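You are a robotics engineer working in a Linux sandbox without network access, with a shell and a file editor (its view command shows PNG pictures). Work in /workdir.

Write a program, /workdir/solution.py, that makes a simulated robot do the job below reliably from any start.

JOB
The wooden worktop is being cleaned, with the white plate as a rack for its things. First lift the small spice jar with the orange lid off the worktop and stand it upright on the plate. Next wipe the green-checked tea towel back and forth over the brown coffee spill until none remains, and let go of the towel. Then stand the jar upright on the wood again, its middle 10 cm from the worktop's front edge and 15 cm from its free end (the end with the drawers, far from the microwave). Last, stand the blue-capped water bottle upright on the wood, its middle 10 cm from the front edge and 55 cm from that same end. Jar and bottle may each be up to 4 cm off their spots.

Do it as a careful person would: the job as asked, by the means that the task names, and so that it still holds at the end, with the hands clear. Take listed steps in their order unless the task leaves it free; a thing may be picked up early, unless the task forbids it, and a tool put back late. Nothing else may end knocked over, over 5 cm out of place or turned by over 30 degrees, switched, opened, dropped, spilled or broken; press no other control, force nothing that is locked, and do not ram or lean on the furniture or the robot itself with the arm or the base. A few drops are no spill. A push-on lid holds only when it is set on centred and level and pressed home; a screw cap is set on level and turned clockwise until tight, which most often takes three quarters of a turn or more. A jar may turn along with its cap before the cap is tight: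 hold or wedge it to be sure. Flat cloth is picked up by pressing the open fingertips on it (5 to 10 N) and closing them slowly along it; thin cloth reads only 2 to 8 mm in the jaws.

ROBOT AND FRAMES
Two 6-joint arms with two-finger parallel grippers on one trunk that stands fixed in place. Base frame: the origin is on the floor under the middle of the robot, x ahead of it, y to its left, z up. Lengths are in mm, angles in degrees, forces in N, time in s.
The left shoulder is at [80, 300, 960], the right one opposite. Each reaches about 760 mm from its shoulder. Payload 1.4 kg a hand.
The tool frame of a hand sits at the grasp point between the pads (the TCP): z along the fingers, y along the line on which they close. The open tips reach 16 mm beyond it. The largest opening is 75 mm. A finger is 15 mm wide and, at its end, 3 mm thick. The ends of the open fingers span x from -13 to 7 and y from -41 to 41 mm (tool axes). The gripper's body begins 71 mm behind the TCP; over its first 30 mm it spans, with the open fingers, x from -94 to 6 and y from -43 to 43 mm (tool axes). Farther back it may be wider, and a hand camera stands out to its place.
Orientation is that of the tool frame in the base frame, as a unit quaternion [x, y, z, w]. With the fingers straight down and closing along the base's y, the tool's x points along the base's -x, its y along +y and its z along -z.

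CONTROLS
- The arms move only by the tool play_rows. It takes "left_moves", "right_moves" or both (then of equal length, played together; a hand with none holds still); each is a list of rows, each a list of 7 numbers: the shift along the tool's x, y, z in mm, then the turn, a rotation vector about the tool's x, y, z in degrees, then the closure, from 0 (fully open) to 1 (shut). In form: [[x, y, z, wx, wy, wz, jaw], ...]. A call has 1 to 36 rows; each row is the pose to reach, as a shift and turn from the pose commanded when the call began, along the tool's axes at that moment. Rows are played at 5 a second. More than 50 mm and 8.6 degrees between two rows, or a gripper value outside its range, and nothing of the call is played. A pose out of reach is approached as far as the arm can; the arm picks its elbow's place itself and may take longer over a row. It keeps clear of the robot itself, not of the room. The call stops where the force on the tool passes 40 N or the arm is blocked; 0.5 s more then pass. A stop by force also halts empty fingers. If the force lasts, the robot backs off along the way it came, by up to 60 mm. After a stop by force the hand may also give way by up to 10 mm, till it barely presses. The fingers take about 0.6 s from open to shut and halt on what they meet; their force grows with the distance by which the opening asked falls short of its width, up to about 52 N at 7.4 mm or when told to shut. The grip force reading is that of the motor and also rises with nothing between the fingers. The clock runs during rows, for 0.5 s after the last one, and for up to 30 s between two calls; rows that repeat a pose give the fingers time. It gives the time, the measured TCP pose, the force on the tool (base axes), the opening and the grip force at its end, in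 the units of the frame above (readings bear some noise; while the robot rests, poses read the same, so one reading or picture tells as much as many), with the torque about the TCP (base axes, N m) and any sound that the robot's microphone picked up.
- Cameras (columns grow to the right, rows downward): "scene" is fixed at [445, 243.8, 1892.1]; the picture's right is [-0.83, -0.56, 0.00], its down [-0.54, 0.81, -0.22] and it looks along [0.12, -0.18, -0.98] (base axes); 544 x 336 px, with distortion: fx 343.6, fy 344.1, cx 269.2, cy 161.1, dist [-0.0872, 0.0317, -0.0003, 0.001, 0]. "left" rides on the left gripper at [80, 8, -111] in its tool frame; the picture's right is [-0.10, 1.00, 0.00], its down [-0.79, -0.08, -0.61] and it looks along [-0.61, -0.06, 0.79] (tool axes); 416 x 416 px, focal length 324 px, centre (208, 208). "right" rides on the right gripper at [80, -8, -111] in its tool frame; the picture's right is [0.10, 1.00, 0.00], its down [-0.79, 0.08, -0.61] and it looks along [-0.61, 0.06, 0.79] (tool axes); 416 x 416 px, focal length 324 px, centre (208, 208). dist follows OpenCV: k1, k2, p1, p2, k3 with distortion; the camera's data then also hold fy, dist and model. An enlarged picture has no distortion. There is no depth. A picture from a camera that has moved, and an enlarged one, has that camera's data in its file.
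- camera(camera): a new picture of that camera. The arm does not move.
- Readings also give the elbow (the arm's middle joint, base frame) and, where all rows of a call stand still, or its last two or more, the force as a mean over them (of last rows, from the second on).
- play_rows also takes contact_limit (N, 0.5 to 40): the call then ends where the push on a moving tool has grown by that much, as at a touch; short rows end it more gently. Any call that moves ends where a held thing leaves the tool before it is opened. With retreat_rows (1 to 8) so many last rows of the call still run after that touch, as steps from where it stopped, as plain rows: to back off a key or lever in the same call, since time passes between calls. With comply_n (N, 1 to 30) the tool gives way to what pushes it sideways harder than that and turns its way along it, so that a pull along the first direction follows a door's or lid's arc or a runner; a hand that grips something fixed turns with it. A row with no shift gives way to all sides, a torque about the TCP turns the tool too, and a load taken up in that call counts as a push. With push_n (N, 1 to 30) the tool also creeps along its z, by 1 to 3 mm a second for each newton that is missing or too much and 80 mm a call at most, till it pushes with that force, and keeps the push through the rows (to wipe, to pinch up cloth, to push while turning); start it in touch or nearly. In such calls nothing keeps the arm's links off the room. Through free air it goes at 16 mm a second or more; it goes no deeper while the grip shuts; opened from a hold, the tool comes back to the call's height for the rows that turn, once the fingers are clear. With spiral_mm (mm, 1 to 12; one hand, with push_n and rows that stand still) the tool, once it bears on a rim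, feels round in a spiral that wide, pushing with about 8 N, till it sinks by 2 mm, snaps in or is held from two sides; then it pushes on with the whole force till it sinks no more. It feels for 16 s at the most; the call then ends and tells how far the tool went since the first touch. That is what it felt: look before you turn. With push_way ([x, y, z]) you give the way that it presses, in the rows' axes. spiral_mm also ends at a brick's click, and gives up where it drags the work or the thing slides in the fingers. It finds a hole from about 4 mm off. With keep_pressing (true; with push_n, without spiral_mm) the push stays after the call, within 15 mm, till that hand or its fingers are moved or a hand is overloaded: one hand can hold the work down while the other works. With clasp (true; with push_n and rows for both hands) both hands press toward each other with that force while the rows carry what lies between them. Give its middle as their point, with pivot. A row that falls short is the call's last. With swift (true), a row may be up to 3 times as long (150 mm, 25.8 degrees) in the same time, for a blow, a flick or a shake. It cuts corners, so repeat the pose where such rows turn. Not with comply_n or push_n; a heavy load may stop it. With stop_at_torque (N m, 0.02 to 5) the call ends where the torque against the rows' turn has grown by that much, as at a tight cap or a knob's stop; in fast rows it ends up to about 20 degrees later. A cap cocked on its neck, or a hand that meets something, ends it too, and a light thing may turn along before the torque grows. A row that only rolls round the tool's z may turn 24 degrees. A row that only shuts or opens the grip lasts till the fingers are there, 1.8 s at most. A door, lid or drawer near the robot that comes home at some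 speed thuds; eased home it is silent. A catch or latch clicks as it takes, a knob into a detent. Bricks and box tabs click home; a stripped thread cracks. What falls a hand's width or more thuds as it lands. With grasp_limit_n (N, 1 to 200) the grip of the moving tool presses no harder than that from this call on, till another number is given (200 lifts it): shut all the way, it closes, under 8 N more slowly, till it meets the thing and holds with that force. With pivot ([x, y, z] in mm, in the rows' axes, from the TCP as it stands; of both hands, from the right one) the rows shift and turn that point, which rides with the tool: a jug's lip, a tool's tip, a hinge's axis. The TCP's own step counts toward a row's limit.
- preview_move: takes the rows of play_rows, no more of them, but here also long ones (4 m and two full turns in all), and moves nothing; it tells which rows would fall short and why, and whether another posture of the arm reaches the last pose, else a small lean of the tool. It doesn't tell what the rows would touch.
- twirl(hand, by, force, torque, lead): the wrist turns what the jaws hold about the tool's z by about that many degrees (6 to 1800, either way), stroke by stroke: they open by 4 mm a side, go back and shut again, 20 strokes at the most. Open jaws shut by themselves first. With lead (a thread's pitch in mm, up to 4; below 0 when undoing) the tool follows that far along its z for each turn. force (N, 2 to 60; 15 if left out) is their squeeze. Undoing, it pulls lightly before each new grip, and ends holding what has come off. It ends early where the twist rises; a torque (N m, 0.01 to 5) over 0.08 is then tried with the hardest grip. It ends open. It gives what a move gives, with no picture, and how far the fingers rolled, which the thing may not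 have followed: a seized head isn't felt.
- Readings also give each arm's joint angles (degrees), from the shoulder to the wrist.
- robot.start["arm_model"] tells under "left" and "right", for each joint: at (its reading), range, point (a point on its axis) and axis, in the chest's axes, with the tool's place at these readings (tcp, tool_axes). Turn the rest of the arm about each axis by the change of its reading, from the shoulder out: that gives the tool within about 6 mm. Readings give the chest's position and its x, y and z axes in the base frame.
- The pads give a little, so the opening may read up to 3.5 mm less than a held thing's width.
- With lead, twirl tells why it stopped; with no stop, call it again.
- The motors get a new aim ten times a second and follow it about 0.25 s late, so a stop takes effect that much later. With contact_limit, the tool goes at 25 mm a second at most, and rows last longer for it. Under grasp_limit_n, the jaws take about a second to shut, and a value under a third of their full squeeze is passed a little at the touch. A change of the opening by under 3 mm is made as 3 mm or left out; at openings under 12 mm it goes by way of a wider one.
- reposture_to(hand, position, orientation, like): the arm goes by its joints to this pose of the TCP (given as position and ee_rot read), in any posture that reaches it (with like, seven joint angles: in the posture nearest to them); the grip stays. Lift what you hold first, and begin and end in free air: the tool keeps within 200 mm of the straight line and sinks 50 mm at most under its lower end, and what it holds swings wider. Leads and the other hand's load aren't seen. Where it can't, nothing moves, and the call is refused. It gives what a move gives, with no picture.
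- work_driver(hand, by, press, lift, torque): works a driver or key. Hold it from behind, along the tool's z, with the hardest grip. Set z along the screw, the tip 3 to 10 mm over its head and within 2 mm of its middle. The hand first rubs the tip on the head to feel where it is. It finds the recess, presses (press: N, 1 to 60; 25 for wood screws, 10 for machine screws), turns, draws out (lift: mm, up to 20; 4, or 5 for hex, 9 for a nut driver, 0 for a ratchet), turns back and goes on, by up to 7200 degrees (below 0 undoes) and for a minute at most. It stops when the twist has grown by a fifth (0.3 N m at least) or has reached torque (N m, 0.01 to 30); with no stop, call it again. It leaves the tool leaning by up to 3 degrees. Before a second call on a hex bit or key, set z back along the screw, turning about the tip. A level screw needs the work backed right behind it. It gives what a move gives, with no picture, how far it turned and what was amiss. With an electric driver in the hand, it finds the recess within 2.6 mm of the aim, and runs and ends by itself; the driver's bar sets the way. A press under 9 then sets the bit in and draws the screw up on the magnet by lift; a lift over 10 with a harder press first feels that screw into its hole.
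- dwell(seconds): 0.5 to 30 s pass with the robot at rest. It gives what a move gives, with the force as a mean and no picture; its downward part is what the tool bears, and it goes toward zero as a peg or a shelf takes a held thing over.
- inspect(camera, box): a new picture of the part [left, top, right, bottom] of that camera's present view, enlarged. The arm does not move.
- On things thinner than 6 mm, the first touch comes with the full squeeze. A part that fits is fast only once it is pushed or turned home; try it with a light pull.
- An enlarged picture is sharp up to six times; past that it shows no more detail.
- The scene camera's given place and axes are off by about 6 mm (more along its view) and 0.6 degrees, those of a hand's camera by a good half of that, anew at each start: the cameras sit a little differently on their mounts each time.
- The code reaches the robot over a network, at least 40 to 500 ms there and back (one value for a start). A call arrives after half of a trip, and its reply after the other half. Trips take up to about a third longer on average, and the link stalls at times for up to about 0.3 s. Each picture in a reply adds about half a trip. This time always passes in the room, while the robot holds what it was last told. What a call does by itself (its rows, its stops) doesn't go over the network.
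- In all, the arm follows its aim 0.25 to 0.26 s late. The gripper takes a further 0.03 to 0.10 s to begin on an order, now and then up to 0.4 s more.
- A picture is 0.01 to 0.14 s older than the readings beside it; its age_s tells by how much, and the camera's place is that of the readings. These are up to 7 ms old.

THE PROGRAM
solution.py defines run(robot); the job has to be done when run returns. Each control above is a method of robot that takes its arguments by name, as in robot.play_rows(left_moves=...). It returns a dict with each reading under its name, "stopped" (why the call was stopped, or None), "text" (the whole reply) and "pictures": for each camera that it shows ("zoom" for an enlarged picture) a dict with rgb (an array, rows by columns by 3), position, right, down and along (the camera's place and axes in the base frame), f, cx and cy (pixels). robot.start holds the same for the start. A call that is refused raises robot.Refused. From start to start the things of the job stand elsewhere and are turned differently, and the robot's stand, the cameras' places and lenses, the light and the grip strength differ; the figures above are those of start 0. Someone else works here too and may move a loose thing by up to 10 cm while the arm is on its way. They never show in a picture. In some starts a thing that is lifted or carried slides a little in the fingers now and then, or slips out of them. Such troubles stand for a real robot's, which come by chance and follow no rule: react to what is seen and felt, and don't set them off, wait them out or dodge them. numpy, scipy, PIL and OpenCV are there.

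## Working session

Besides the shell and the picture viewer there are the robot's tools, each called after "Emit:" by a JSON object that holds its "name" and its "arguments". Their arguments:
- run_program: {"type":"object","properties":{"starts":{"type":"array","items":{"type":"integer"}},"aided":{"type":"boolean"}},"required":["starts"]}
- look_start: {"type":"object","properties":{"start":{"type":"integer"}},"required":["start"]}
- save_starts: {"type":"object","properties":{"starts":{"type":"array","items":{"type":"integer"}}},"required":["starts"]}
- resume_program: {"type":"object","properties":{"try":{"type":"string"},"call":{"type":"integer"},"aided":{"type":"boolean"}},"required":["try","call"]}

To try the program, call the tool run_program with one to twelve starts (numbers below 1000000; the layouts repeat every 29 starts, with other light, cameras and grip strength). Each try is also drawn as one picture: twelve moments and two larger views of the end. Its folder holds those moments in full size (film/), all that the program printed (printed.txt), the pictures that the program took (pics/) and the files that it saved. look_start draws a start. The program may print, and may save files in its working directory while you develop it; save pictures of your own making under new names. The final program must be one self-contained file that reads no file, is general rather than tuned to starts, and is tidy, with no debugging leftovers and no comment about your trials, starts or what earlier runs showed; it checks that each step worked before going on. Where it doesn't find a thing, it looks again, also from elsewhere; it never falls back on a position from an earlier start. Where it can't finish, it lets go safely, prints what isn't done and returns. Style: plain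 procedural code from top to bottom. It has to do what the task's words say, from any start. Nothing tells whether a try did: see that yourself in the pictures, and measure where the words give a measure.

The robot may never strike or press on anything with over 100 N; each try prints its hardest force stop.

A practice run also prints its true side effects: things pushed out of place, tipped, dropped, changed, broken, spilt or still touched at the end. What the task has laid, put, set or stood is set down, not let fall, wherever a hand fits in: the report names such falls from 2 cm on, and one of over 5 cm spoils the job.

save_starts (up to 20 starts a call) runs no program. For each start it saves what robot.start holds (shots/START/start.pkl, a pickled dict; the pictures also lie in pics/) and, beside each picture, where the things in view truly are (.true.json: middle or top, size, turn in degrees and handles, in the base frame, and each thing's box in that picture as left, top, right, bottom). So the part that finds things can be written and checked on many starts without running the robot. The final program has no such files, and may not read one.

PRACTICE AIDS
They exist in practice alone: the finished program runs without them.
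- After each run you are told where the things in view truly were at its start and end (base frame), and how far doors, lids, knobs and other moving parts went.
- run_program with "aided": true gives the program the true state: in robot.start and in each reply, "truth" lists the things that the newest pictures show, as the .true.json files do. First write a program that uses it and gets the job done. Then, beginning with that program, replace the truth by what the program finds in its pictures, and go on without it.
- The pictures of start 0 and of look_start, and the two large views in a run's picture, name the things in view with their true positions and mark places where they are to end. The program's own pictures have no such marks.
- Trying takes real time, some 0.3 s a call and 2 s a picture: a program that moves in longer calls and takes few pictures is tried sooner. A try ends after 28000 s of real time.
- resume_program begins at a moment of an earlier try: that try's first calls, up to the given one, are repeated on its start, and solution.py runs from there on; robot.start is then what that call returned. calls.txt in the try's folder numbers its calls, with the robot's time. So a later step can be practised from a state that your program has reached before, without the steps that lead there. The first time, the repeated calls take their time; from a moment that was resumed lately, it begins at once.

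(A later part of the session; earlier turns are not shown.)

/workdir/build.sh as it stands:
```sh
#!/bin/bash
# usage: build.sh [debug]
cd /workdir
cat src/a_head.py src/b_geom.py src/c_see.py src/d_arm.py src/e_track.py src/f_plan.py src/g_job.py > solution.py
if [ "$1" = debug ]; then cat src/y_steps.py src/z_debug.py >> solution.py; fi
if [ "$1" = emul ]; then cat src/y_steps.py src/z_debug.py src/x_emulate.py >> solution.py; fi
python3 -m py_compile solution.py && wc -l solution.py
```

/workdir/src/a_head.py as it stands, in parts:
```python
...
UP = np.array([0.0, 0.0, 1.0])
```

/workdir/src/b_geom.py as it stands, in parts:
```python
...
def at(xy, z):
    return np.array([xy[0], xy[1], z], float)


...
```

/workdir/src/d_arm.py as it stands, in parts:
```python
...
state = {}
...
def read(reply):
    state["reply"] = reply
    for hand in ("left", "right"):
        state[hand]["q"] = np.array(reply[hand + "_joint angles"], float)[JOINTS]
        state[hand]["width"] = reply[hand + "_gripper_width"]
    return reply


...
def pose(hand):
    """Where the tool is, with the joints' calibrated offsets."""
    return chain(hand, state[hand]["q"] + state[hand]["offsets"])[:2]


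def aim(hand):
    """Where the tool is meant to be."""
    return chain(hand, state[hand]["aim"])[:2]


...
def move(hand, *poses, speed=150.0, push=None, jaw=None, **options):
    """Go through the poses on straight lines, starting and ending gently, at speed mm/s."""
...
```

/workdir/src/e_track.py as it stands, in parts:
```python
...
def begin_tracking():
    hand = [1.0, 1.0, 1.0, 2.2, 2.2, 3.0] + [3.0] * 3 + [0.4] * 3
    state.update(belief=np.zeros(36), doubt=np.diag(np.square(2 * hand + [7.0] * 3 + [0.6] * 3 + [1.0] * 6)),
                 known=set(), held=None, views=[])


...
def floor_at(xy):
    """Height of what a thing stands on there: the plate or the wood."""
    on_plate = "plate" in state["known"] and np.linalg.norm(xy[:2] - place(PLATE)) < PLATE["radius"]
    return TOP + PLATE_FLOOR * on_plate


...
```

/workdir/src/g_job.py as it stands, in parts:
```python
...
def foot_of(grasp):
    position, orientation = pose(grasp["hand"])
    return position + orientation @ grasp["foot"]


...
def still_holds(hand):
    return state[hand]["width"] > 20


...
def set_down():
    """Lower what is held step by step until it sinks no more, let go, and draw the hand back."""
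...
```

```bash
cd /workdir && cat src/g_job.py
```

```text
# ---------------------------------------------------------------- looking round

# Poses from which the hand cameras overlook the worktop: x, y, z, yaw and pitch.
LOOKOUTS = dict(left=[(340, 300, 1140, 0, 28), (340, 420, 1150, 8, 30), (380, 380, 1170, -25, 38), (380, 150, 1170, -10, 38)],
                right=[(340, -300, 1140, 0, 28), (420, -260, 1160, 32, 38), (360, -170, 1150, 18, 32)])


def facing_toward(position, target):
    """Orientation in which the hand camera sees target below the fingertips."""
    way = target - position
    yaw = np.degrees(np.arctan2(way[1], way[0]))
    return facing(yaw, np.clip(np.degrees(np.arctan2(np.hypot(*way[:2]) + 135, 20 - way[2])) - 16, 36, 70))


def go_to_lookout(hand, number, target=None):
    x, y, z, yaw, pitch = LOOKOUTS[hand][number]
    position = np.array([x, y, z], float)
    travel(hand, position, facing(yaw, pitch) if target is None else facing_toward(position, target))


def raise_hand(hand):
    """Bring the hand up from beside the worktop, drawing it back first."""
    position, orientation = pose(hand)
    yaw = bearing(hand, position)
    back = at(state[hand]["pivot"], 0) + heading(yaw) * min(265.0, np.linalg.norm(position[:2] - state[hand]["pivot"]))
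    move(hand, (at(back, position[2]), orientation), (at(back, 1000), facing(yaw, 20)), (at(back, 1120), facing(yaw, 28)), jaw=0.0)


def agreed_spill(views, front):
    """The fullest sight of the spill that another picture bears out, or None."""
    pools = [pool for pool in (find_spill(view, front, blocks(12)) for view in views) if len(pool) > 150]
    borne_out = [pool for pool in pools if sum(np.linalg.norm(pool.mean(0) - other.mean(0)) < 45 for other in pools) > 1]
    return max(borne_out, key=len, default=None)


def survey():
    """Find the things, the spill and the worktop's edges, and calibrate both arms on them."""
    look("scene")
    for hand in ("left", "right"):
        raise_hand(hand)
    views = []
    for again in (False, True, True):
        for hand in ("left", "right"):
            for number in range(len(LOOKOUTS[hand])):
                aimed = (again or hand == "right") and number > 0 and "plate" in state["known"]
                go_to_lookout(hand, number, at(place(PLATE), TOP + 60) if aimed else None)
                for camera in ("scene", hand) if number == 0 else (hand,):
                    look(camera)
                    views.append(state["view"])
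        seen = [corrected(view) for view in views]
        front = find_edge(seen, 0, 1, (-350, 400), blocks(12))
        end = front and find_edge(seen, 1, -1, (front + 20, front + 400), blocks(12))
        spill = agreed_spill(seen, front) if end else None
        if spill is not None and len(state["known"]) == 3:
            state.update(front=front, end=end, spill=spill)
            return
    raise Trouble("the plate, the jar, the bottle, the spill and the worktop's edges were not all found")


def sighted(cameras, thing):
    """Whether new pictures show the thing standing, so that its place is well known."""
    slots = SLOTS[thing["name"]]
    return sum(thing["name"] in look(camera) for camera in cameras) > 0 and state["doubt"][slots, slots].sum() < 13 ** 2


def search(thing):
    """Look for the thing from one place after another until it is seen standing."""
    if sighted(("scene", "left", "right"), thing):
        return
    for forget in (False, True):
        if forget:
            state["known"].discard(thing["name"])
        for hand in ("left", "right"):
            for number in range(len(LOOKOUTS[hand]))[::-1]:
                go_to_lookout(hand, number, None if forget else at(place(thing), TOP + thing["mark_z"]))
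                if sighted((hand, "scene"), thing):
                    return
    raise Trouble(f"the {thing['name']} is not seen standing anywhere")


# ---------------------------------------------------------------- moving the jar and the bottle

LIFT = 39.0      # a thing is carried this high over the wood, which clears the plate's rim


def standoff(position, yaw, pitch, back):
    return position - back * heading(yaw) + 0.3 * back * UP, facing(yaw, pitch)


def best_yaw(hand, thing, xy, grip_height, pitch):
    """The yaw in which the hand comes to a thing standing at xy with most room, and that room."""
    position = at(xy, floor_at(xy) + grip_height)
    options = []
    for swing in (0, 12, -12, 25, -25, 40, -40):
        yaw = bearing(hand, xy) + swing
        if all(reachable(hand, position + shift, facing(yaw, pitch)) for shift in (0 * UP, 20 * UP, -60 * heading(yaw))):
            room = min(clearance(*standoff(position, yaw, pitch, back), blocks(without=thing)) for back in (0, 35, 70, 110))
            options.append((min(room, 20) - 0.1 * abs(swing), yaw))
            if room > 20:
                break
    return max(options)[::-1] if options else (None, -np.inf)


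def plan_grasp(thing, target):
    """Hand, yaw, pitch and grip that suit both where the thing stands and its target."""
    options = []
    for hand in ("left", "right"):
        for rank, (pitch, grip_height, beyond) in enumerate(thing["grasps"]):
            source = place(thing) - beyond * heading(bearing(hand, place(thing)))[:2]
            yaw, room = best_yaw(hand, thing, source, grip_height, pitch)
            if yaw is not None:
                room = min(room, best_yaw(hand, thing, target, grip_height, pitch)[1])
                options.append((room - rank, dict(hand=hand, yaw=yaw, pitch=pitch, grip_height=grip_height)))
                if room > 15:
                    return options[-1][1]
    room, grasp = max(options, key=lambda option: option[0], default=(-np.inf, None))
    if room < -15:
        raise Trouble(f"no hand can take the {thing['name']} to its place")
    return grasp


def shortfall(thing, grasp):
    """How far short of the thing's middle the arm's reach ends."""
    middle = at(place(thing), floor_at(place(thing)) + grasp["grip_height"] + 20)
    way, orientation = heading(grasp["yaw"]), facing(grasp["yaw"], grasp["pitch"])
    return next((short for short in range(0, 40, 2) if reachable(grasp["hand"], middle - short * way, orientation)), 40)


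def grasp_pose(thing, grasp, back):
    middle = at(place(thing), floor_at(place(thing)) + grasp["grip_height"])
    return standoff(middle - shortfall(thing, grasp) * heading(grasp["yaw"]), grasp["yaw"], grasp["pitch"], back)


def draw_back(hand, distance):
    """Draw the open hand back and a little up, along the way its fingers point."""
    position, orientation = aim(hand)
    way = unit(at(orientation[:, 2], 0))
    move(hand, (position - distance * (way - 0.3 * UP), orientation), speed=70)


def grip(hand, jaw, limit=None):
    options = dict(grasp_limit_n=limit) if limit else {}
    play(hand, [state[hand]["command"]] * 4, np.r_[np.linspace(state[hand]["jaw"], jaw, 4)[1:], jaw], **options)


def foot_of(grasp):
    position, orientation = pose(grasp["hand"])
    return position + orientation @ grasp["foot"]


def held_stripes(thing, grasp):
    position, orientation = pose(grasp["hand"])
    view = corrected(snap(grasp["hand"]))
    return stripes_of(view, thing, position + orientation @ grasp["first_foot"], orientation @ grasp["axis"])


def pick_up(thing, grasp, patience):
    """Close in on the thing, looking at every step, and grip it; says whether it is held.

    Patience is how many of the last looks may have missed the thing.
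    """
    hand, planned, last, missed = grasp["hand"], place(thing), thing["radius"] + 35, 0
    travel(hand, *grasp_pose(thing, grasp, last + 115), jaw=0.0)
    for back in (last + 50, last, last, 0):
        missed = 0 if thing["name"] in look(hand) or thing["name"] in look("scene") else missed + 1
        too_far = back == 0 and shortfall(thing, grasp) > 0.42 * thing["radius"]
        if np.linalg.norm(place(thing) - planned) > 18 or missed > patience + (back > 0) or too_far:
            draw_back(hand, 0 if back > last else 50)
            return False
        if not (move(hand, grasp_pose(thing, grasp, back), speed=70) and (back > last or settle(hand, (4.0, 1.5, 4.0)))):
            draw_back(hand, 70)
            return False
    grip(hand, 1.0, thing["squeeze"])
    if not -7 < state[hand]["width"] - thing["held_width"] < 9:
        grip(hand, 0.0)
        draw_back(hand, 110)
        return False
    position, orientation = pose(hand)
    foot = orientation.T @ (at(place(thing), floor_at(place(thing))) - position)
    grasp.update(foot=foot, first_foot=foot, axis=orientation.T @ UP, tilt=facing(grasp["yaw"], 0).T @ orientation)
    grasp["stripes"] = held_stripes(thing, grasp)
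    state.update(held=thing, grasp=grasp)
    return True


def still_holds(hand):
    return state[hand]["width"] > 20


def follow_slide(thing, grasp):
    """See how far the held thing has slid down in the fingers, and move its foot with it."""
    slide = slide_between(grasp["stripes"], held_stripes(thing, grasp))
    grasp["foot"] = min(grasp["foot"], grasp["first_foot"] - slide * grasp["axis"], key=lambda foot: foot @ grasp["axis"])
    return np.linalg.norm(grasp["foot"] - grasp["first_foot"])


def on_rim(thing, xy):
    return PLATE_FLAT - thing["radius"] < np.linalg.norm(xy[:2] - place(PLATE)) < PLATE["radius"] + thing["radius"] + 3


def carry(thing, grasp, target_of):
    """Lift the held thing and bring it over its target; says whether it got there.

    It goes in short legs. Before each, the hand makes up for what the thing has slid in the
    fingers, and the other things are looked at again. A long slide ends it over level ground.
    """
    hand = grasp["hand"]
    detours = [reach * heading(angle) for reach in (40, 80, 130) for angle in range(0, 360, 45)]
    for _ in range(20):
        position, orientation = aim(hand)
        level = TOP + LIFT - (orientation @ grasp["foot"])[2]
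        if position[2] < level - 4 or pose(hand)[0][2] < level - 8:
            going = (move(hand, (at(position, level), orientation), speed=25, push=thing["weight"] * UP)
                     and settle(hand, (10.0, 10.0, 4.0), tries=4))
        else:
            look("scene")
            target = target_of()
            yaw = best_yaw(hand, thing, target, grasp["grip_height"], grasp["pitch"])[0]
            orientation = orientation if yaw is None else facing(yaw, 0) @ grasp["tilt"]
            goal = at(target - (orientation @ grasp["foot"])[:2], level)
            if np.linalg.norm(goal - position) < 6:
                return settle(hand, (4.0, 3.0, 7.0), tries=4)
            way = route(hand, goal, orientation, detours)
            going = move(hand, *(way if len(way) < 6 else way[:4]), speed=50)
        if not going or not still_holds(hand) or follow_slide(thing, grasp) > 18 and not on_rim(thing, foot_of(grasp)):
            return False
    return False


def bring(thing, grasp, target_of):
    """Carry the thing to its target; should it slip onto the plate's rim, to level ground near by."""
    ends = [place(thing), target_of()]
    for _ in range(3):
        if carry(thing, grasp, target_of) or not still_holds(grasp["hand"]):
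            return
        foot = foot_of(grasp)
        rests_on = TOP + PLATE["height"] - 5 if on_rim(thing, foot) else floor_at(foot)
        grasp["foot"] = grasp["foot"] - max(foot[2] - rests_on, 0) * grasp["axis"]
        if not on_rim(thing, foot):
            return
        target_of = min(ends, key=lambda end: np.linalg.norm(end - foot[:2])).copy


def set_down():
    """Lower what is held step by step until it sinks no more, let go, and draw the hand back."""
    thing, grasp = state["held"], state["grasp"]
    hand = grasp["hand"]
    for number in range(14):
        foot, (position, orientation) = foot_of(grasp), aim(hand)
        step = np.clip(foot[2] - floor_at(foot) - 6, 5, 12)
        if not still_holds(hand) or not move(hand, (position - step * UP, orientation), speed=25):
            break
        if number > 0 and foot[2] - foot_of(grasp)[2] < 0.35 * step:
            break
    move(hand, (at(aim(hand)[0], pose(hand)[0][2] - 1), aim(hand)[1]), speed=25, push=-0.5 * UP)
    set_place(thing, foot_of(grasp), 20.0)
    grip(hand, 0.0)
    state["held"] = None
    draw_back(hand, thing["radius"] + 85)


def stand(thing, target_of, tolerance):
    """Stand the thing upright at target_of(), and see that it stands there."""
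    failures = 0
    for _ in range(9):
        search(thing)
        if np.linalg.norm(place(thing) - target_of()) < tolerance:
            return
        grasp = plan_grasp(thing, target_of())
        go_to_lookout(*(("right", -1, at(place(PLATE), TOP + 60)) if grasp["hand"] == "left" else ("left", 0)))
        if pick_up(thing, grasp, failures):
            bring(thing, grasp, target_of)
            set_down()
            failures = 0
        else:
            failures += 1
    raise Trouble(f"the {thing['name']} could not be brought to its place")


def rack_spot():
    """A place on the plate's floor beside the bottle."""
    away = place(PLATE) - place(BOTTLE)
    way = unit(away + 5 * unit(state["left"]["pivot"] - place(PLATE)))
    return place(PLATE) + way * np.clip(73 - np.linalg.norm(away), 0, 50)


def spot(thing, from_front, from_end):
    """A place on the wood, shifted a little should the plate stand too close."""
    xy = np.array([state["front"] + from_front, state["end"] - from_end])
    away = xy - place(PLATE)
    return xy + unit(away) * np.clip(PLATE["radius"] + thing["radius"] + 10 - np.linalg.norm(away), 0, 25)


def jar_spot():
    return spot(JAR, 100, 150)


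def bottle_spot():
    return spot(BOTTLE, 100, 550)


# ---------------------------------------------------------------- wiping

PRESS = 7.0
LEANS = [(42, 0), (46, 20), (50, 45), (53, 60)]     # pitch and roll: the more the hand leans, the farther it reaches


def cloth_pose(xy, lean=LEANS[0], rise=0.0):
    """Pose of the right hand with its fingertips on the cloth at xy."""
    orientation = facing(bearing("right", xy), *lean)
    return at(xy, TOP + 5 + rise) - 16 * orientation[:, 2], orientation


def lean_for(places):
    return next((lean for lean in LEANS if all(reachable("right", *cloth_pose(xy, lean)) for xy in places)), LEANS[-1])


def pinch_point(view):
    """A place well inside the towel, near its front left corner, or None."""
    places, cloth = find_towel(corrected(view), state["front"], blocks(10))
    depth = 3.0 * ndimage.distance_transform_edt(np.pad(cloth, 1))[1:-1, 1:-1]
    if depth.max() < 25:
        return None
    inside = places[depth >= min(48.0, 0.8 * depth.max())][:, :2]
    too_far = np.maximum(np.linalg.norm(inside - state["right"]["pivot"], axis=1) - 625, 0)
    return inside[np.argmax(inside[:, 1] - 1.5 * inside[:, 0] - 10 * too_far)]


def take_towel():
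    """Press the open fingertips on the towel and close them along it."""
    for attempt in range(8):
        go_to_lookout("right", attempt % len(LOOKOUTS["right"]))
        point = pinch_point(snap("right"))
        if point is None:
            point = pinch_point(snap("scene"))
        for _ in range(3):
            if point is None:
                break
            travel("right", at(point, TOP + 150) - 130 * heading(bearing("right", point)), facing(bearing("right", point), 30), jaw=0.0)
            planned, point = point, pinch_point(snap("right"))
            if point is not None and np.linalg.norm(point - planned) < 35:
                break
        if point is None:
            continue
        move("right", cloth_pose(point, rise=35))
        move("right", cloth_pose(point), speed=50)
        move("right", cloth_pose(point), push=-PRESS * UP)
        play("right", [state["right"]["command"]] * 12, np.r_[np.linspace(0.1, 1, 10), 1, 1])
        state["towel_held"] = True
        if state["right"]["width"] > 1.5:
            return
        release_towel()
    raise Trouble("the towel could not be picked up")


def release_towel():
    position, orientation = aim("right")
    move("right", (position + 4 * UP, orientation), push=np.zeros(3))
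    grip("right", 0.0)
    state["towel_held"] = False
    yaw = bearing("right", position)
    move("right", (position + 50 * UP - 15 * heading(yaw), orientation), (position + 130 * UP - 130 * heading(yaw), facing(yaw, 30)))


def rub(corners, lean=LEANS[0]):
    """Slide the pinched towel from corner to corner, pressing on it; says whether it stayed in the fingers."""
    for corner in corners:
        position, orientation = cloth_pose(corner, lean)
        side = np.sign(position[1] - aim("right")[0][1])
        move("right", (position, orientation), speed=110, push=[0, side * state["drag"], -PRESS])
        state["drag"] = np.clip(state["drag"] + 0.05 * side * (aim("right")[0] - pose("right")[0])[1], 1, 6)
        if state["right"]["width"] < 1.0:
            release_towel()
            return False
    return True


def wipe_lanes(stains):
    """Rub back and forth over the stains in lanes; says whether the towel stayed in the fingers."""
    low, high = stains.min(0), stains.max(0)
    lanes = np.maximum(np.linspace(low[0], high[0], int((high[0] - low[0]) / 14) + 2), state["front"] + 25)
    ends = [(x, stains[abs(stains[:, 0] - x) < 25 + abs(stains[:, 0] - x).min(), 1].max() + 20) for x in lanes]
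    strokes = [corner for end in ends + ends[::-1] for corner in ((end[0], low[1] - 55), end)]
    return rub(strokes + strokes[:1], lean_for(ends))


def stains_left():
    """Places round the spill where coffee shows, or where it was and the wood cannot be seen."""
    spill = state["spill"]
    low, high = np.maximum(spill.min(0) - (45, 90), (state["front"] + 12, -np.inf)), spill.max(0) + 45
    corners = np.array([at([x, y], TOP) for x in (low[0], high[0]) for y in (low[1], high[1])])
    hidden, found = np.ones(len(spill), bool), [np.zeros((0, 2))]
    for camera in ("left", "scene"):
        view = corrected(snap(camera))
        pixels = np.clip(project(view, corners), 0, view["rgb"].shape[1::-1])
        if np.ptp(pixels, axis=0).min() > 20:
            view = corrected(snap(camera, [int(v) for v in (*pixels.min(0), *pixels.max(0))]))
            places, free, stains = find_stains(view, low, high, blocks(25))
            hidden &= ~free[tuple(np.clip(spill - low, 0, None).astype(int).T)]
            found.append(places[stains])
    return np.vstack(found + [spill[hidden]] * int(hidden.mean() > 0.1))


def towel_gap(xy):
    """How far the nearest bit of towel that is seen lies from xy."""
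    gaps = [300.0]
    for camera in ("left", "scene"):
        places, cloth = find_towel(corrected(snap(camera)), state["front"], blocks(10))
        gaps.extend(np.linalg.norm(places[cloth][:, :2] - xy, axis=1))
    return min(gaps)


def wipe():
    """Wipe until no coffee shows, and leave the towel beside the spill's place, clear of the bottle's spot."""
    stains = state["spill"]
    yaw = bearing("left", stains.mean(0)) + 5
    travel("left", at(stains.mean(0), 1180) - 290 * heading(yaw), facing(yaw, 34))
    aside = np.array([state["front"] + 135, stains[:, 1].min() - 250])
    rounds = 0
    for _ in range(10):
        if not state["towel_held"]:
            take_towel()
        if len(stains) and not wipe_lanes(stains) or not rub([aside]):
            continue
        stains, rounds = stains_left(), rounds + 1
        if len(stains) and rounds < 4:
            continue
        if rub([aside + (0, np.clip(towel_gap(bottle_spot()) - 110, -60, 130))]):
            release_towel()
        go_to_lookout("right", 0)
        if len(stains):
            print("Not sure: after four rounds of wiping, brown marks still show on the wood")
            stains = stains[:0]
        if towel_gap(bottle_spot()) > BOTTLE["radius"] + 15:
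            return
    raise Trouble("the towel kept slipping from the fingers")


# ---------------------------------------------------------------- the job

def rack_jar():
    stand(JAR, rack_spot, 20)


def return_jar():
    stand(JAR, jar_spot, 18)


def place_bottle():
    stand(BOTTLE, bottle_spot, 18)


def check_places():
    go_to_lookout("left", 2)
    stand(JAR, jar_spot, 25)
    stand(BOTTLE, bottle_spot, 25)


def clear_hands():
    """Set down or let go of whatever is held, and take both hands away from the worktop."""
    if state["held"]:
        set_down()
    if state["towel_held"]:
        release_towel()
    for hand in ("left", "right"):
        go_to_lookout(hand, 0)


def run(robot):
    prepare(robot)
    begin_tracking()
    state.update(towel_held=False, drag=3.3)
    steps = [(survey, "finding the things"), (rack_jar, "standing the jar on the plate"), (wipe, "wiping up the coffee"),
             (return_jar, "standing the jar on its spot"), (place_bottle, "standing the bottle on its spot"),
             (check_places, "checking that jar and bottle are on their spots")]
    for number, (step, _) in enumerate(steps):
        try:
            step()
        except (Trouble, robot.Refused) as trouble:
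            print(f"Stopped, as {trouble}. Not done:", "; ".join(words for _, words in steps[number:]))
            break
    try:
        clear_hands()
    except robot.Refused as refusal:
        print("Not done: taking the hands away:", refusal)
```

```bash
cd /workdir && cat tmp/downs.py; cat src/z_debug.py src/y_steps.py; ls; ls runs 2>/dev/null | tail -30
```

```text
import sys,re
for d in sys.argv[1:]:
    L=open(d+'/log.txt').read().split('\n'); out=None; name=None; prev=None
    for l in L:
        if '> pick_up' in l: name=l.split()[3]
        m=re.search(r'mv l \w+ aim \[(.*?)\] err \[(.*?)\] \[(.*?)\]',l)
        if m:
            a=[float(x) for x in m[1].split()]; e=[float(x) for x in m[2].split()]; prev='%d>%.0f'%(a[2],a[2]+e[2])
            if out is not None: out.append(prev)
        if '< pick_up True' in l: g=prev
        if '> set_down' in l: out=[prev,'|']
        if '< set_down' in l: print(d[-7:],name,'grip',g,'::',' '.join(out[:-1])); out=None


# ---- debugging wrappers
import pickle, traceback
np.set_printoptions(precision=1, suppress=True, linewidth=200)
LOG = open("log.txt", "w")
def say(*a):
    print("%6.1f" % state["reply"]["time"], *a, file=LOG); LOG.flush()
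def brief(x):
    if isinstance(x, dict): return x.get("name") or ("view" if "rgb" in x else {k: (round(v, 1) if isinstance(v, float) else v) for k, v in x.items() if not isinstance(v, np.ndarray)})
    if isinstance(x, np.ndarray): return x if x.size < 5 else "arr%s" % (x.shape,)
    if isinstance(x, (list, tuple)): return [brief(v) for v in x][:4]
    if callable(x): return ""
    return x
def wrap(name, after=None):
    f = globals()[name]
    def g(*a, **k):
        if not after: say(">", name, *[brief(x) for x in a])
        r = f(*a, **k)
        if after: after(r, *a, **k)
        else: say("<", name, brief(r))
        return r
    globals()[name] = g
def after_move(r, hand, *a, **k):
    arm = state[hand]; g, G, _ = chain(hand, arm["aim"]); p, R = pose(hand); rep = state["reply"]
    say("   mv", hand[0], r, "aim", g, "err", p - g, turn_of(R @ G.T), "F", rep[hand + "_force"], "w", arm["width"], rep[hand + "_grip_force"], rep["stopped"] or "", rep.get("sound") or "")
def after_play(r, hand, *a, **k):
    t = state["reply"]["text"]
    if not r or "sound" in t or "heard" in t: say("   !!", t[:400].replace("\n", " | ")); print("!!", state["reply"]["time"], state["held"] and state["held"]["name"], (state["reply"]["stopped"] or t[t.find("chest axes"):][60:])[:70])
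def after_look(r, cam, *a):
    say("   look", cam, sorted(r), *[place(t) for t in (JAR, BOTTLE, PLATE)], np.sqrt(np.diag(state["doubt"])[30:36].reshape(3, 2).sum(1)), state[cam]["offsets"] if cam != "scene" else "")
VIEWS = []
def after_snap(r, cam, box=None):
    VIEWS.append((state["reply"]["time"], box, dict(r, rgb=r["rgb"].astype(np.uint8)), state["belief"].copy(), state["held"] and state["held"]["name"]))
for n in DEBUG_STEPS: wrap(n)
wrap("move", after_move); wrap("settle", after_move); wrap("grip", after_move); wrap("play", after_play); wrap("look", after_look); wrap("snap", after_snap)
def after_slide(r, *a):
    say("   slide", r)
    if abs(r - state["grasp"].get("said", 0)) > 4: print("slide", state["reply"]["time"], state["held"]["name"], r); state["grasp"]["said"] = r
wrap("slide_between", after_slide)
_track = track
def track(view, thing):
    was, known = place(thing), thing["name"] in state["known"]
    r = _track(view, thing)
    if known and "front" in state and np.linalg.norm(place(thing) - was) > 14: print("jump", state["reply"]["time"], view["camera"], thing["name"], was, place(thing))
    return r
_stains_left = stains_left
def stains_left():
    r = _stains_left()
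    if len(r): print("stains", state["reply"]["time"], len(r), r.min(0), r.max(0))
    return r
_run = run
def run(robot):
    try:
        _run(robot)
    except Exception:
        print(traceback.format_exc()[-900:])
    print("front/end", np.array([state.get("front", 0), state.get("end", 0)]), *[place(t) for t in (JAR, BOTTLE, PLATE)])
    pickle.dump(dict(views=VIEWS, start={k: v for k, v in robot.start.items() if k != "pictures"}, front=state.get("front"), end=state.get("end"), spill=state.get("spill")), open("views.pkl", "wb"))
DEBUG_STEPS = "survey search plan_grasp pick_up carry bring set_down take_towel release_towel wipe_lanes pinch_point stains_left towel_gap".split()
__pycache__
build.sh
pics
runs
shots
solution.py
src
start0
tmp
010_start1
011_start1
012_start0
012_start1
012_start2
012_start3
013_start1
013_start14
013_start20
013_start4
013_start5
013_start6
013_start7
013_start8
014_start13
014_start15
014_start16
014_start17
014_start18
014_start19
014_start21
014_start22
014_start23
014_start24
014_start25
014_start9
015_start10
015_start26
015_start27
015_start28
```

```bash
cd /workdir && python3 tmp/downs.py runs/014_* runs/015_*
```

```text
start13 jar grip 968>969 :: 1007>1007 | 995>990 986>979 981>978 977>977 977>977
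start13 jar grip 974>974 :: 1007>1003 | 995>995 983>986 971>973 966>967 961>967 966>967 966>962
start13 bottle grip 1040>1041 :: 1074>1080 | 1062>1063 1050>1056 1038>1044 1033>1041 1028>1040 1039>1037 1039>1032
start15 jar grip 968>970 :: 1045>1045 | 1033>1028 1023>1015 1018>1015 1014>1014 1014>1008
start15 jar grip 974>976 :: 1008>1008 | 996>995 984>984 976>975 971>971 966>970 969>969 969>965
start15 bottle grip 1036>1037 :: 1070>1073 | 1058>1065 1046>1056 1034>1044 1027>1038 1022>1034 1017>1034 1032>1030 1032>1028
start16 jar grip 974>975 :: 1013>1012 | 1001>994 994>986 989>985 983>984 983>978
start16 jar grip 980>982 :: 1015>1010 | 1003>1001 991>993 980>980 975>975 970>975 974>975 974>974
start16 bottle grip 1044>1046 :: 1078>1082 | 1066>1080 1054>1072 1042>1059 1030>1044 1025>1042 1020>1042 1040>1040 1040>1040
start17 jar grip 968>968 :: 1006>1006 | 994>988 986>977 981>976 975>976 975>973
start17 jar grip 974>975 :: 1008>1005 | 996>997 984>987 972>972 967>967 962>967 965>967 965>964
start17 bottle grip 1036>1030 :: 1062>1066 | 1050>1061 1038>1052 1026>1043 1014>1027 1009>1026 1025>1025 1025>1025
start18 jar grip 968>968 :: 1007>1006 | 995>992 983>980 978>977 973>976 975>975 975>974
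start18 jar grip 974>974 :: 1010>1008 | 998>999 986>988 977>978 972>972 967>971 970>971 970>966
start18 bottle grip 1036>1036 :: 1069>1070 | 1057>1063 1045>1052 1033>1043 1025>1038 1020>1033 1015>1032 1031>1030 1031>1030
start19 jar grip 968>968 :: 1007>1006 | 995>987 988>977 983>977 976>976 976>973
start19 jar grip 974>972 :: 1005>1000 | 993>991 981>983 970>973 965>965 960>965 964>964 964>964
start19 bottle grip 1036>1036 :: 1068>1067 | 1056>1065 1044>1051 1032>1045 1023>1039 1018>1036 1013>1032 1008>1032 1030>1029 1030>1028
start21 jar grip 968>969 :: 1008>1010 | 996>984 991>982 986>977 981>976 975>975 975>976
start21 jar grip 974>974 :: 1007>1004 | 995>995 983>986 971>971 966>968 961>968 966>967 966>964
start21 bottle grip 1036>1038 :: 1070>1075 | 1058>1068 1046>1055 1034>1050 1022>1041 1017>1036 1012>1037 1035>1033 1035>1033
start22 jar grip 968>971 :: 1009>1010 | 997>988 992>979 987>980 978>978 978>973
start22 jar grip 974>975 :: 1032>1028 | 1020>1018 1008>1009 998>999 993>993 988>992 991>992 991>988
start22 bottle grip 1036>1037 :: 1072>1077 | 1060>1072 1048>1061 1036>1049 1026>1039 1021>1034 1016>1034 1033>1033 1033>1029
start23 jar grip 968>967 :: 1035>1035 | 1023>1021 1011>1010 1006>1006 1001>1007 1006>1006 1006>1002
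start23 jar grip 974>975 :: 1007>1004 | 995>993 983>985 973>972 968>968 963>966 958>967 965>966 965>963
start23 bottle grip 1036>1038 :: 1076>1077 | 1064>1072 1052>1061 1040>1053 1030>1046 1025>1046 1044>1044 1044>1042
start24 jar grip 968>968 :: 1006>1006 | 994>991 983>980 978>975 973>974 973>973 973>968
start24 jar grip 974>975 :: 1008>1006 | 996>994 984>981 978>976 973>971 968>969 963>968 966>968 966>966
start24 bottle grip 1036>1040 :: 1072>1072 | 1060>1069 1048>1057 1036>1047 1029>1041 1024>1038 1019>1038 1036>1036 1036>1032
start25 jar grip 974>975 :: 1014>1014 | 1002>993 996>987 991>985 986>984 983>983 983>979
start25 jar grip 980>974 :: 1006>1003 | 994>994 982>984 973>972 968>968 963>968 966>967 966>961
start25 bottle grip 1040>1043 :: 1075>1080 | 1063>1075 1051>1068 1039>1053 1031>1044 1026>1042 1021>1038 1016>1038 1037>1037 1037>1030
_start9 jar grip 974>974 :: 1011>991 | 1006>1007 994>988 989>985 984>983 979>983 982>982 982>985
_start9 jar grip 980>976 :: 1008>1004 | 996>1000 984>985 974>974 969>968 964>967 966>968 966>964
_start9 bottle grip 1046>1042 :: 1075>1078 | 1063>1078 1051>1066 1039>1052 1028>1042 1023>1037 1018>1035 1013>1034 1032>1033 1032>1028
start10 jar grip 968>969 :: 1008>1006 | 996>986 991>984 983>976 983>974
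start10 jar grip 974>970 :: 1003>999 | 991>991 979>980 969>968 964>965 959>965 963>965 963>966
start10 bottle grip 1040>1040 :: 1072>1078 | 1060>1071 1048>1065 1036>1050 1026>1039 1021>1036 1016>1036 1035>1034 1035>1031
start26 jar grip 968>966 :: 1005>1004 | 993>991 981>979 976>974 971>974 972>974 972>971
start26 jar grip 974>970 :: 1003>1002 | 991>988 979>978 971>969 966>965 961>964 963>964 963>961
start26 bottle grip 1036>1034 :: 1066>1069 | 1054>1062 1042>1051 1030>1041 1023>1032 1018>1032 1031>1029 1031>1027
start27 jar grip 974>975 :: 1014>1014 | 1002>993 996>989 991>983 986>983 982>981 982>979
start27 jar grip 974>978 :: 1010>1008 | 998>998 986>988 977>975 972>971 967>970 969>970 969>969
start27 jar grip 968>966 :: 1005>1000 | 993>992 981>982 971>970 966>968 961>968 966>967 966>967
start27 bottle grip 1040>1041 :: 1074>1077 | 1062>1069 1050>1065 1064>1039 1064>1044
start28 jar grip 968>969 :: 1007>1006 | 995>992 984>981 979>975 974>976 974>976 974>975
start28 jar grip 974>976 :: 1008>1006 | 996>995 984>982 978>976 973>971 968>969 963>970 968>969 968>966
start28 bottle grip 1036>1035 :: 1067>1070 | 1055>1060 1043>1050 1031>1042 1025>1036 1020>1034 1015>1033 1032>1031 1032>1030
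```

```bash
cd /workdir && grep -n "pick_up bottle" -A75 runs/015_start27/log.txt | cut -c1-210 | tail -80
```

```text
282: 297.3 > pick_up bottle {'hand': 'left', 'yaw': -16.1, 'pitch': 80, 'grip_height': 120} 0
283- 299.6    mv l True aim [ 571.2  152.9 1090.6] err [-2.6 -0.6 -6.2] [0.2 0.8 0.1] F [-4.9, 2.1, -1.4] w 74.6 0.1  
284- 299.6    look left ['bottle'] [575.3 278.2] [757.2  43.9] [722.3 121.6] [ 5.1 11.2  5.7] [-1.1  0.7  0.6  5.3 -1.2  1.5]
285- 301.1    mv l True aim [ 571.2  153.  1090.6] err [-2.6 -1.6 -5.4] [0.2 0.7 0. ] F [-3.6, 1.9, -2.0] w 74.6 0.0  
286- 301.1 < pick_up False
287- 301.1 > search bottle
288- 301.1    look scene ['bottle', 'jar', 'plate'] [575.9 279.7] [762.1  44.9] [740.4  65.9] [4.8 6.8 7.6] 
289- 301.1    look left ['bottle'] [575.9 279.7] [762.1  45. ] [740.4  65.9] [4.8 6.8 7.6] [-1.2  0.7  0.5  5.4 -0.9  1.2]
290- 301.1    look right ['bottle', 'jar'] [575.8 279.8] [762.7  44.8] [740.5  65.9] [4.7 6.3 7.5] [ 0.5 -0.7  0.3  3.1  0.4 -1.5]
291- 301.1 < search None
292- 301.1 > plan_grasp bottle [ 575.2 -121.8]
293- 301.1 < plan_grasp {'hand': 'left', 'yaw': -20.0, 'pitch': 88, 'grip_height': 124}
294- 303.3    mv r True aim [ 360. -170. 1150.] err [-2.4  1.1  0.6] [ 0.3 -0.2  0.5] F [-1.3, 1.4, -1.7] w 74.6 0.1  
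295: 303.3 > pick_up bottle {'hand': 'left', 'yaw': -20.0, 'pitch': 88, 'grip_height': 124} 1
296- 304.7    mv l True aim [ 591.6  106.9 1094.6] err [-0.9  0.6 -5. ] [0.5 0.8 0.1] F [-4.1, 1.7, -0.5] w 74.6 0.1  
297- 304.7    look left ['bottle'] [575.7 279.7] [762.4  44.7] [740.4  65.9] [4.7 6.3 7.5] [-1.2  0.8  0.5  5.4 -0.9  1.2]
298- 307.0    mv l True aim [ 652.4   84.7 1075.1] err [-1.3  0.1 -4.1] [ 0.3  0.7 -0.1] F [-5.5, 3.1, -1.7] w 74.6 0.1  
299- 307.0    look left ['bottle'] [575.6 279.6] [761.8  44.6] [740.2  65.9] [4.7 6.2 7.5] [-1.2  0.8  0.5  5.4 -1.   1.3]
300- 309.1    mv l True aim [ 698.8   67.5 1060.1] err [-0.7  1.5 -7.3] [ 0.5  0.9 -0.1] F [-7.2, 4.5, -1.9] w 74.6 0.0  
301- 311.1    mv l True aim [ 698.8   67.5 1060.1] err [ 0.2 -0.7  3.9] [-0.3 -0.4  0. ] F [4.2, -2.5, 0.6] w 74.6 0.0  
302- 311.1    look left ['bottle'] [575.4 280.2] [762.1  45.8] [740.1  66.2] [4.6 6.1 7.5] [-1.   0.8  0.5  5.4 -0.7  1.2]
303- 312.6    mv l True aim [ 699.1   68.7 1060.1] err [ 0.5 -0.8  2.8] [-0.2 -0.4  0.1] F [1.6, -2.4, 0.4] w 74.6 0.0  
304- 312.6    mv l True aim [ 699.1   68.7 1060.1] err [ 0.5 -0.8  2.8] [-0.2 -0.4  0.1] F [1.6, -2.4, 0.4] w 74.6 0.0  
305- 312.6    look left ['bottle'] [575.2 280.5] [762.1  46.5] [739.9  66.4] [4.6 6.  7.5] [-0.9  0.7  0.5  5.4 -0.7  1.1]
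306- 315.0    mv l True aim [ 762.1   46.5 1040. ] err [ 2.1  9.3 -4.6] [0.4 0.8 0.3] F [-2.2, 2.1, 0.2] w 74.6 0.2  
307- 316.0    mv l True aim [ 762.1   46.5 1040. ] err [ 0.5  1.2 -0.8] [0.1 0.  1. ] F [-4.0, 2.5, 0.1] w 74.9 0.5  
308- 318.0    mv l None aim [ 762.1   46.5 1040. ] err [0.7 1.1 1. ] [-0.1 -0.1  1.1] F [-5.8, 2.8, 0.0] w 56.4 24.3  
309- 318.0 < pick_up True
310- 318.0 > bring bottle {'hand': 'left', 'yaw': -20.0, 'pitch': 88, 'grip_height': 124} 
311- 318.0 > carry bottle {'hand': 'left', 'yaw': -20.0, 'pitch': 88, 'grip_height': 124} 
312- 320.5    mv l True aim [ 762.1   46.5 1074. ] err [ -6.3 -15.3   8.9] [-0.8 -0.6 -0.7] F [-1.9, 0.5, -1.9] w 56.4 23.7  
313- 324.6    mv l True aim [ 762.1   46.5 1074. ] err [-1.2 -1.6 -0.3] [-0.2 -0.2 -0. ] F [-2.5, 1.1, -3.7] w 56.4 23.4  
314- 324.6    slide 0
315- 324.6    look scene ['jar', 'plate'] [575.2 280.4] [762.1  46.4] [740.   66.5] [4.6 6.  6.5] 
316- 327.6    mv l True aim [ 704.9   -5.1 1074. ] err [ 0.2 -2.8  2.7] [-0.6 -0.7 -0.2] F [9.6, -4.2, -3.5] w 56.4 23.6  
317- 327.6    slide 0
318- 327.6    look scene ['jar', 'plate'] [575.3 280.3] [762.   46.4] [739.8  66.5] [4.6 6.  6.1] 
319- 330.6    mv l True aim [ 647.7  -56.6 1074. ] err [ 0.9 -2.7  1.2] [-0.6 -0.5 -0.1] F [8.2, -4.4, -2.7] w 56.4 24.3  
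320- 330.6    slide 0
321- 330.6    look scene ['jar', 'plate'] [575.3 280.2] [761.9  46.3] [739.7  66.5] [4.6 6.  5.9] 
322- 334.0    mv l True aim [ 576.2 -121.  1074. ] err [-0.2 -2.   2.9] [-0.7 -0.5  0.1] F [6.6, -4.1, -3.5] w 56.4 24.0  
323- 334.0    slide 0
324- 334.0    look scene ['jar', 'plate'] [575.3 280.2] [761.9  46.3] [739.7  66.6] [4.6 6.  5.8] 
325- 334.0    mv l True aim [ 576.2 -121.  1074. ] err [-0.2 -2.   2.9] [-0.7 -0.5  0.1] F [6.6, -4.1, -3.5] w 56.4 24.0  
326- 334.0 < carry True
327- 334.0 < bring None
328- 334.0 > set_down
329- 335.9    mv l True aim [ 576.2 -121.  1062. ] err [-0.7 -1.5  6.9] [-1.  -0.8  0.1] F [3.8, -1.7, -2.6] w 56.4 23.7  
330- 337.5    mv l True aim [ 576.2 -121.  1050. ] err [-1.2 -1.1 15.1] [-1.4 -1.3  0.1] F [1.3, -1.3, -2.3] w 56.4 23.7  
331- 339.7    mv l True aim [ 576.2 -121.  1064.1] err [ -5.    0.8 -25.2] [2.6 3.7 0.1] F [-1.6, 1.4, -3.2] w 56.4 23.6  
332- 341.3    mv l None aim [ 576.2 -121.  1064.1] err [ -3.3   0.6 -19.8] [2.2 3.1 0.4] F [-1.0, 1.0, -1.2] w 74.9 0.1  
333- 344.1    mv l True aim [ 484.4  -48.5 1099.2] err [ -1.6  -0.  -10.2] [0.7 1.2 0.2] F [4.3, -3.0, -0.1] w 74.9 0.0  
334- 344.1 < set_down None
335- 344.1 > search bottle
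336- 344.1    look scene ['bottle', 'jar', 'plate'] [575.2 279.4] [ 592.3 -109.2] [739.2  65.7] [4.5 6.2 5.6] 
337- 344.1    look left ['bottle'] [575.3 281.6] [ 588.1 -109.2] [739.3  67.4] [4.4 5.6 5.6] [-1.   0.7  0.6  5.7 -0.4  0.9]
338- 344.1    look right ['jar'] [575.2 281.6] [ 588.1 -109.3] [739.3  67.4] [4.3 5.6 5.6] [ 0.7 -0.7  0.3  3.1  0.5 -1.4]
339- 344.1 < search None
340- 348.5    mv l True aim [ 380.2  378.4 1165.6] err [-0.6 -0.1 -2.8] [-0.4  1.   0. ] F [-3.2, -3.2, -6.1] w 74.9 0.1  
341- 348.5 > search jar
342- 348.5    look scene ['bottle', 'jar', 'plate'] [575.1 282.1] [ 589.5 -108.8] [739.2  67.7] [4.3 5.2 5.5] 
343- 348.5    look left ['jar', 'plate'] [573.2 282.4] [ 587.3 -108.3] [737.9  68.4] [4.2 5.1 5.4] [-1.2  0.7  0.7  5.4 -1.1  0.7]
344- 348.5    look right ['bottle', 'jar'] [572.9 282.2] [ 588.5 -109.7] [738.   68.2] [4.1 4.7 5.4] [ 0.9 -0.8  0.3  3.2  0.5 -1.4]
345- 348.5 < search None
346- 348.5 > search bottle
347- 348.5    look scene ['bottle', 'jar', 'plate'] [572.7 282.5] [ 589.  -109.2] [737.8  68.4] [4.1 4.7 5.3] 
348- 348.5    look left ['jar', 'plate'] [572.4 282.8] [ 588.8 -109. ] [737.7  68.5] [4.1 4.6 5.3] [-1.3  0.7  0.7  5.4 -1.2  0.6]
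349- 348.5    look right ['jar'] [572.4 282.8] [ 588.9 -109.1] [737.7  68.5] [4.1 4.6 5.3] [ 0.9 -0.8  0.3  3.2  0.5 -1.3]
350- 348.5 < search None
351- 352.3    mv l True aim [ 340.  300. 1140.] err [-2.4  0.2 -2. ] [ 0.1  0.7 -0.1] F [3.9, 1.7, 5.0] w 74.9 0.1  
352- 354.7    mv r True aim [ 340. -300. 1140.] err [ 0.8 -2.1 -0.7] [-0.1  0.2 -0.3] F [-3.7, 0.1, -5.4] w 74.6 0.1  
```

```bash
cd /workdir && python3 - <<'EOF'
p='src/g_job.py'; s=open(p).read()
old=s[s.index('def set_down():'):s.index('    move(hand, (at(aim(hand)[0], pose(hand)[0][2] - 1)')]
new='''def set_down():
    """Lower what is held step by step until it sinks no more, let go, and draw the hand back.

    The joints may stick for a step, so well above the ground it takes two stalls in a row.
    """
    thing, grasp = state["held"], state["grasp"]
    hand, stalls = grasp["hand"], 0
    for number in range(16):
        foot, (position, orientation) = foot_of(grasp), aim(hand)
        height = foot[2] - floor_at(foot)
        step = np.clip(height - 6, 5, 12)
        if not still_holds(hand) or not move(hand, (position - step * UP, orientation), speed=25):
            break
        stalls = stalls + 1 if number > 0 and foot[2] - foot_of(grasp)[2] < 0.35 * step else 0
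        if stalls > (height > 12):
            break
'''
s=s.replace(old,new); open(p,'w').write(s)
p='src/e_track.py'; s=open(p).read()
s=s.replace('known=set(), held=None, views=[])','known=set(), held=None)'); open(p,'w').write(s)
EOF
grep -n '"views"' src/*.py; ./build.sh debug
```

```text
1302 solution.py
```

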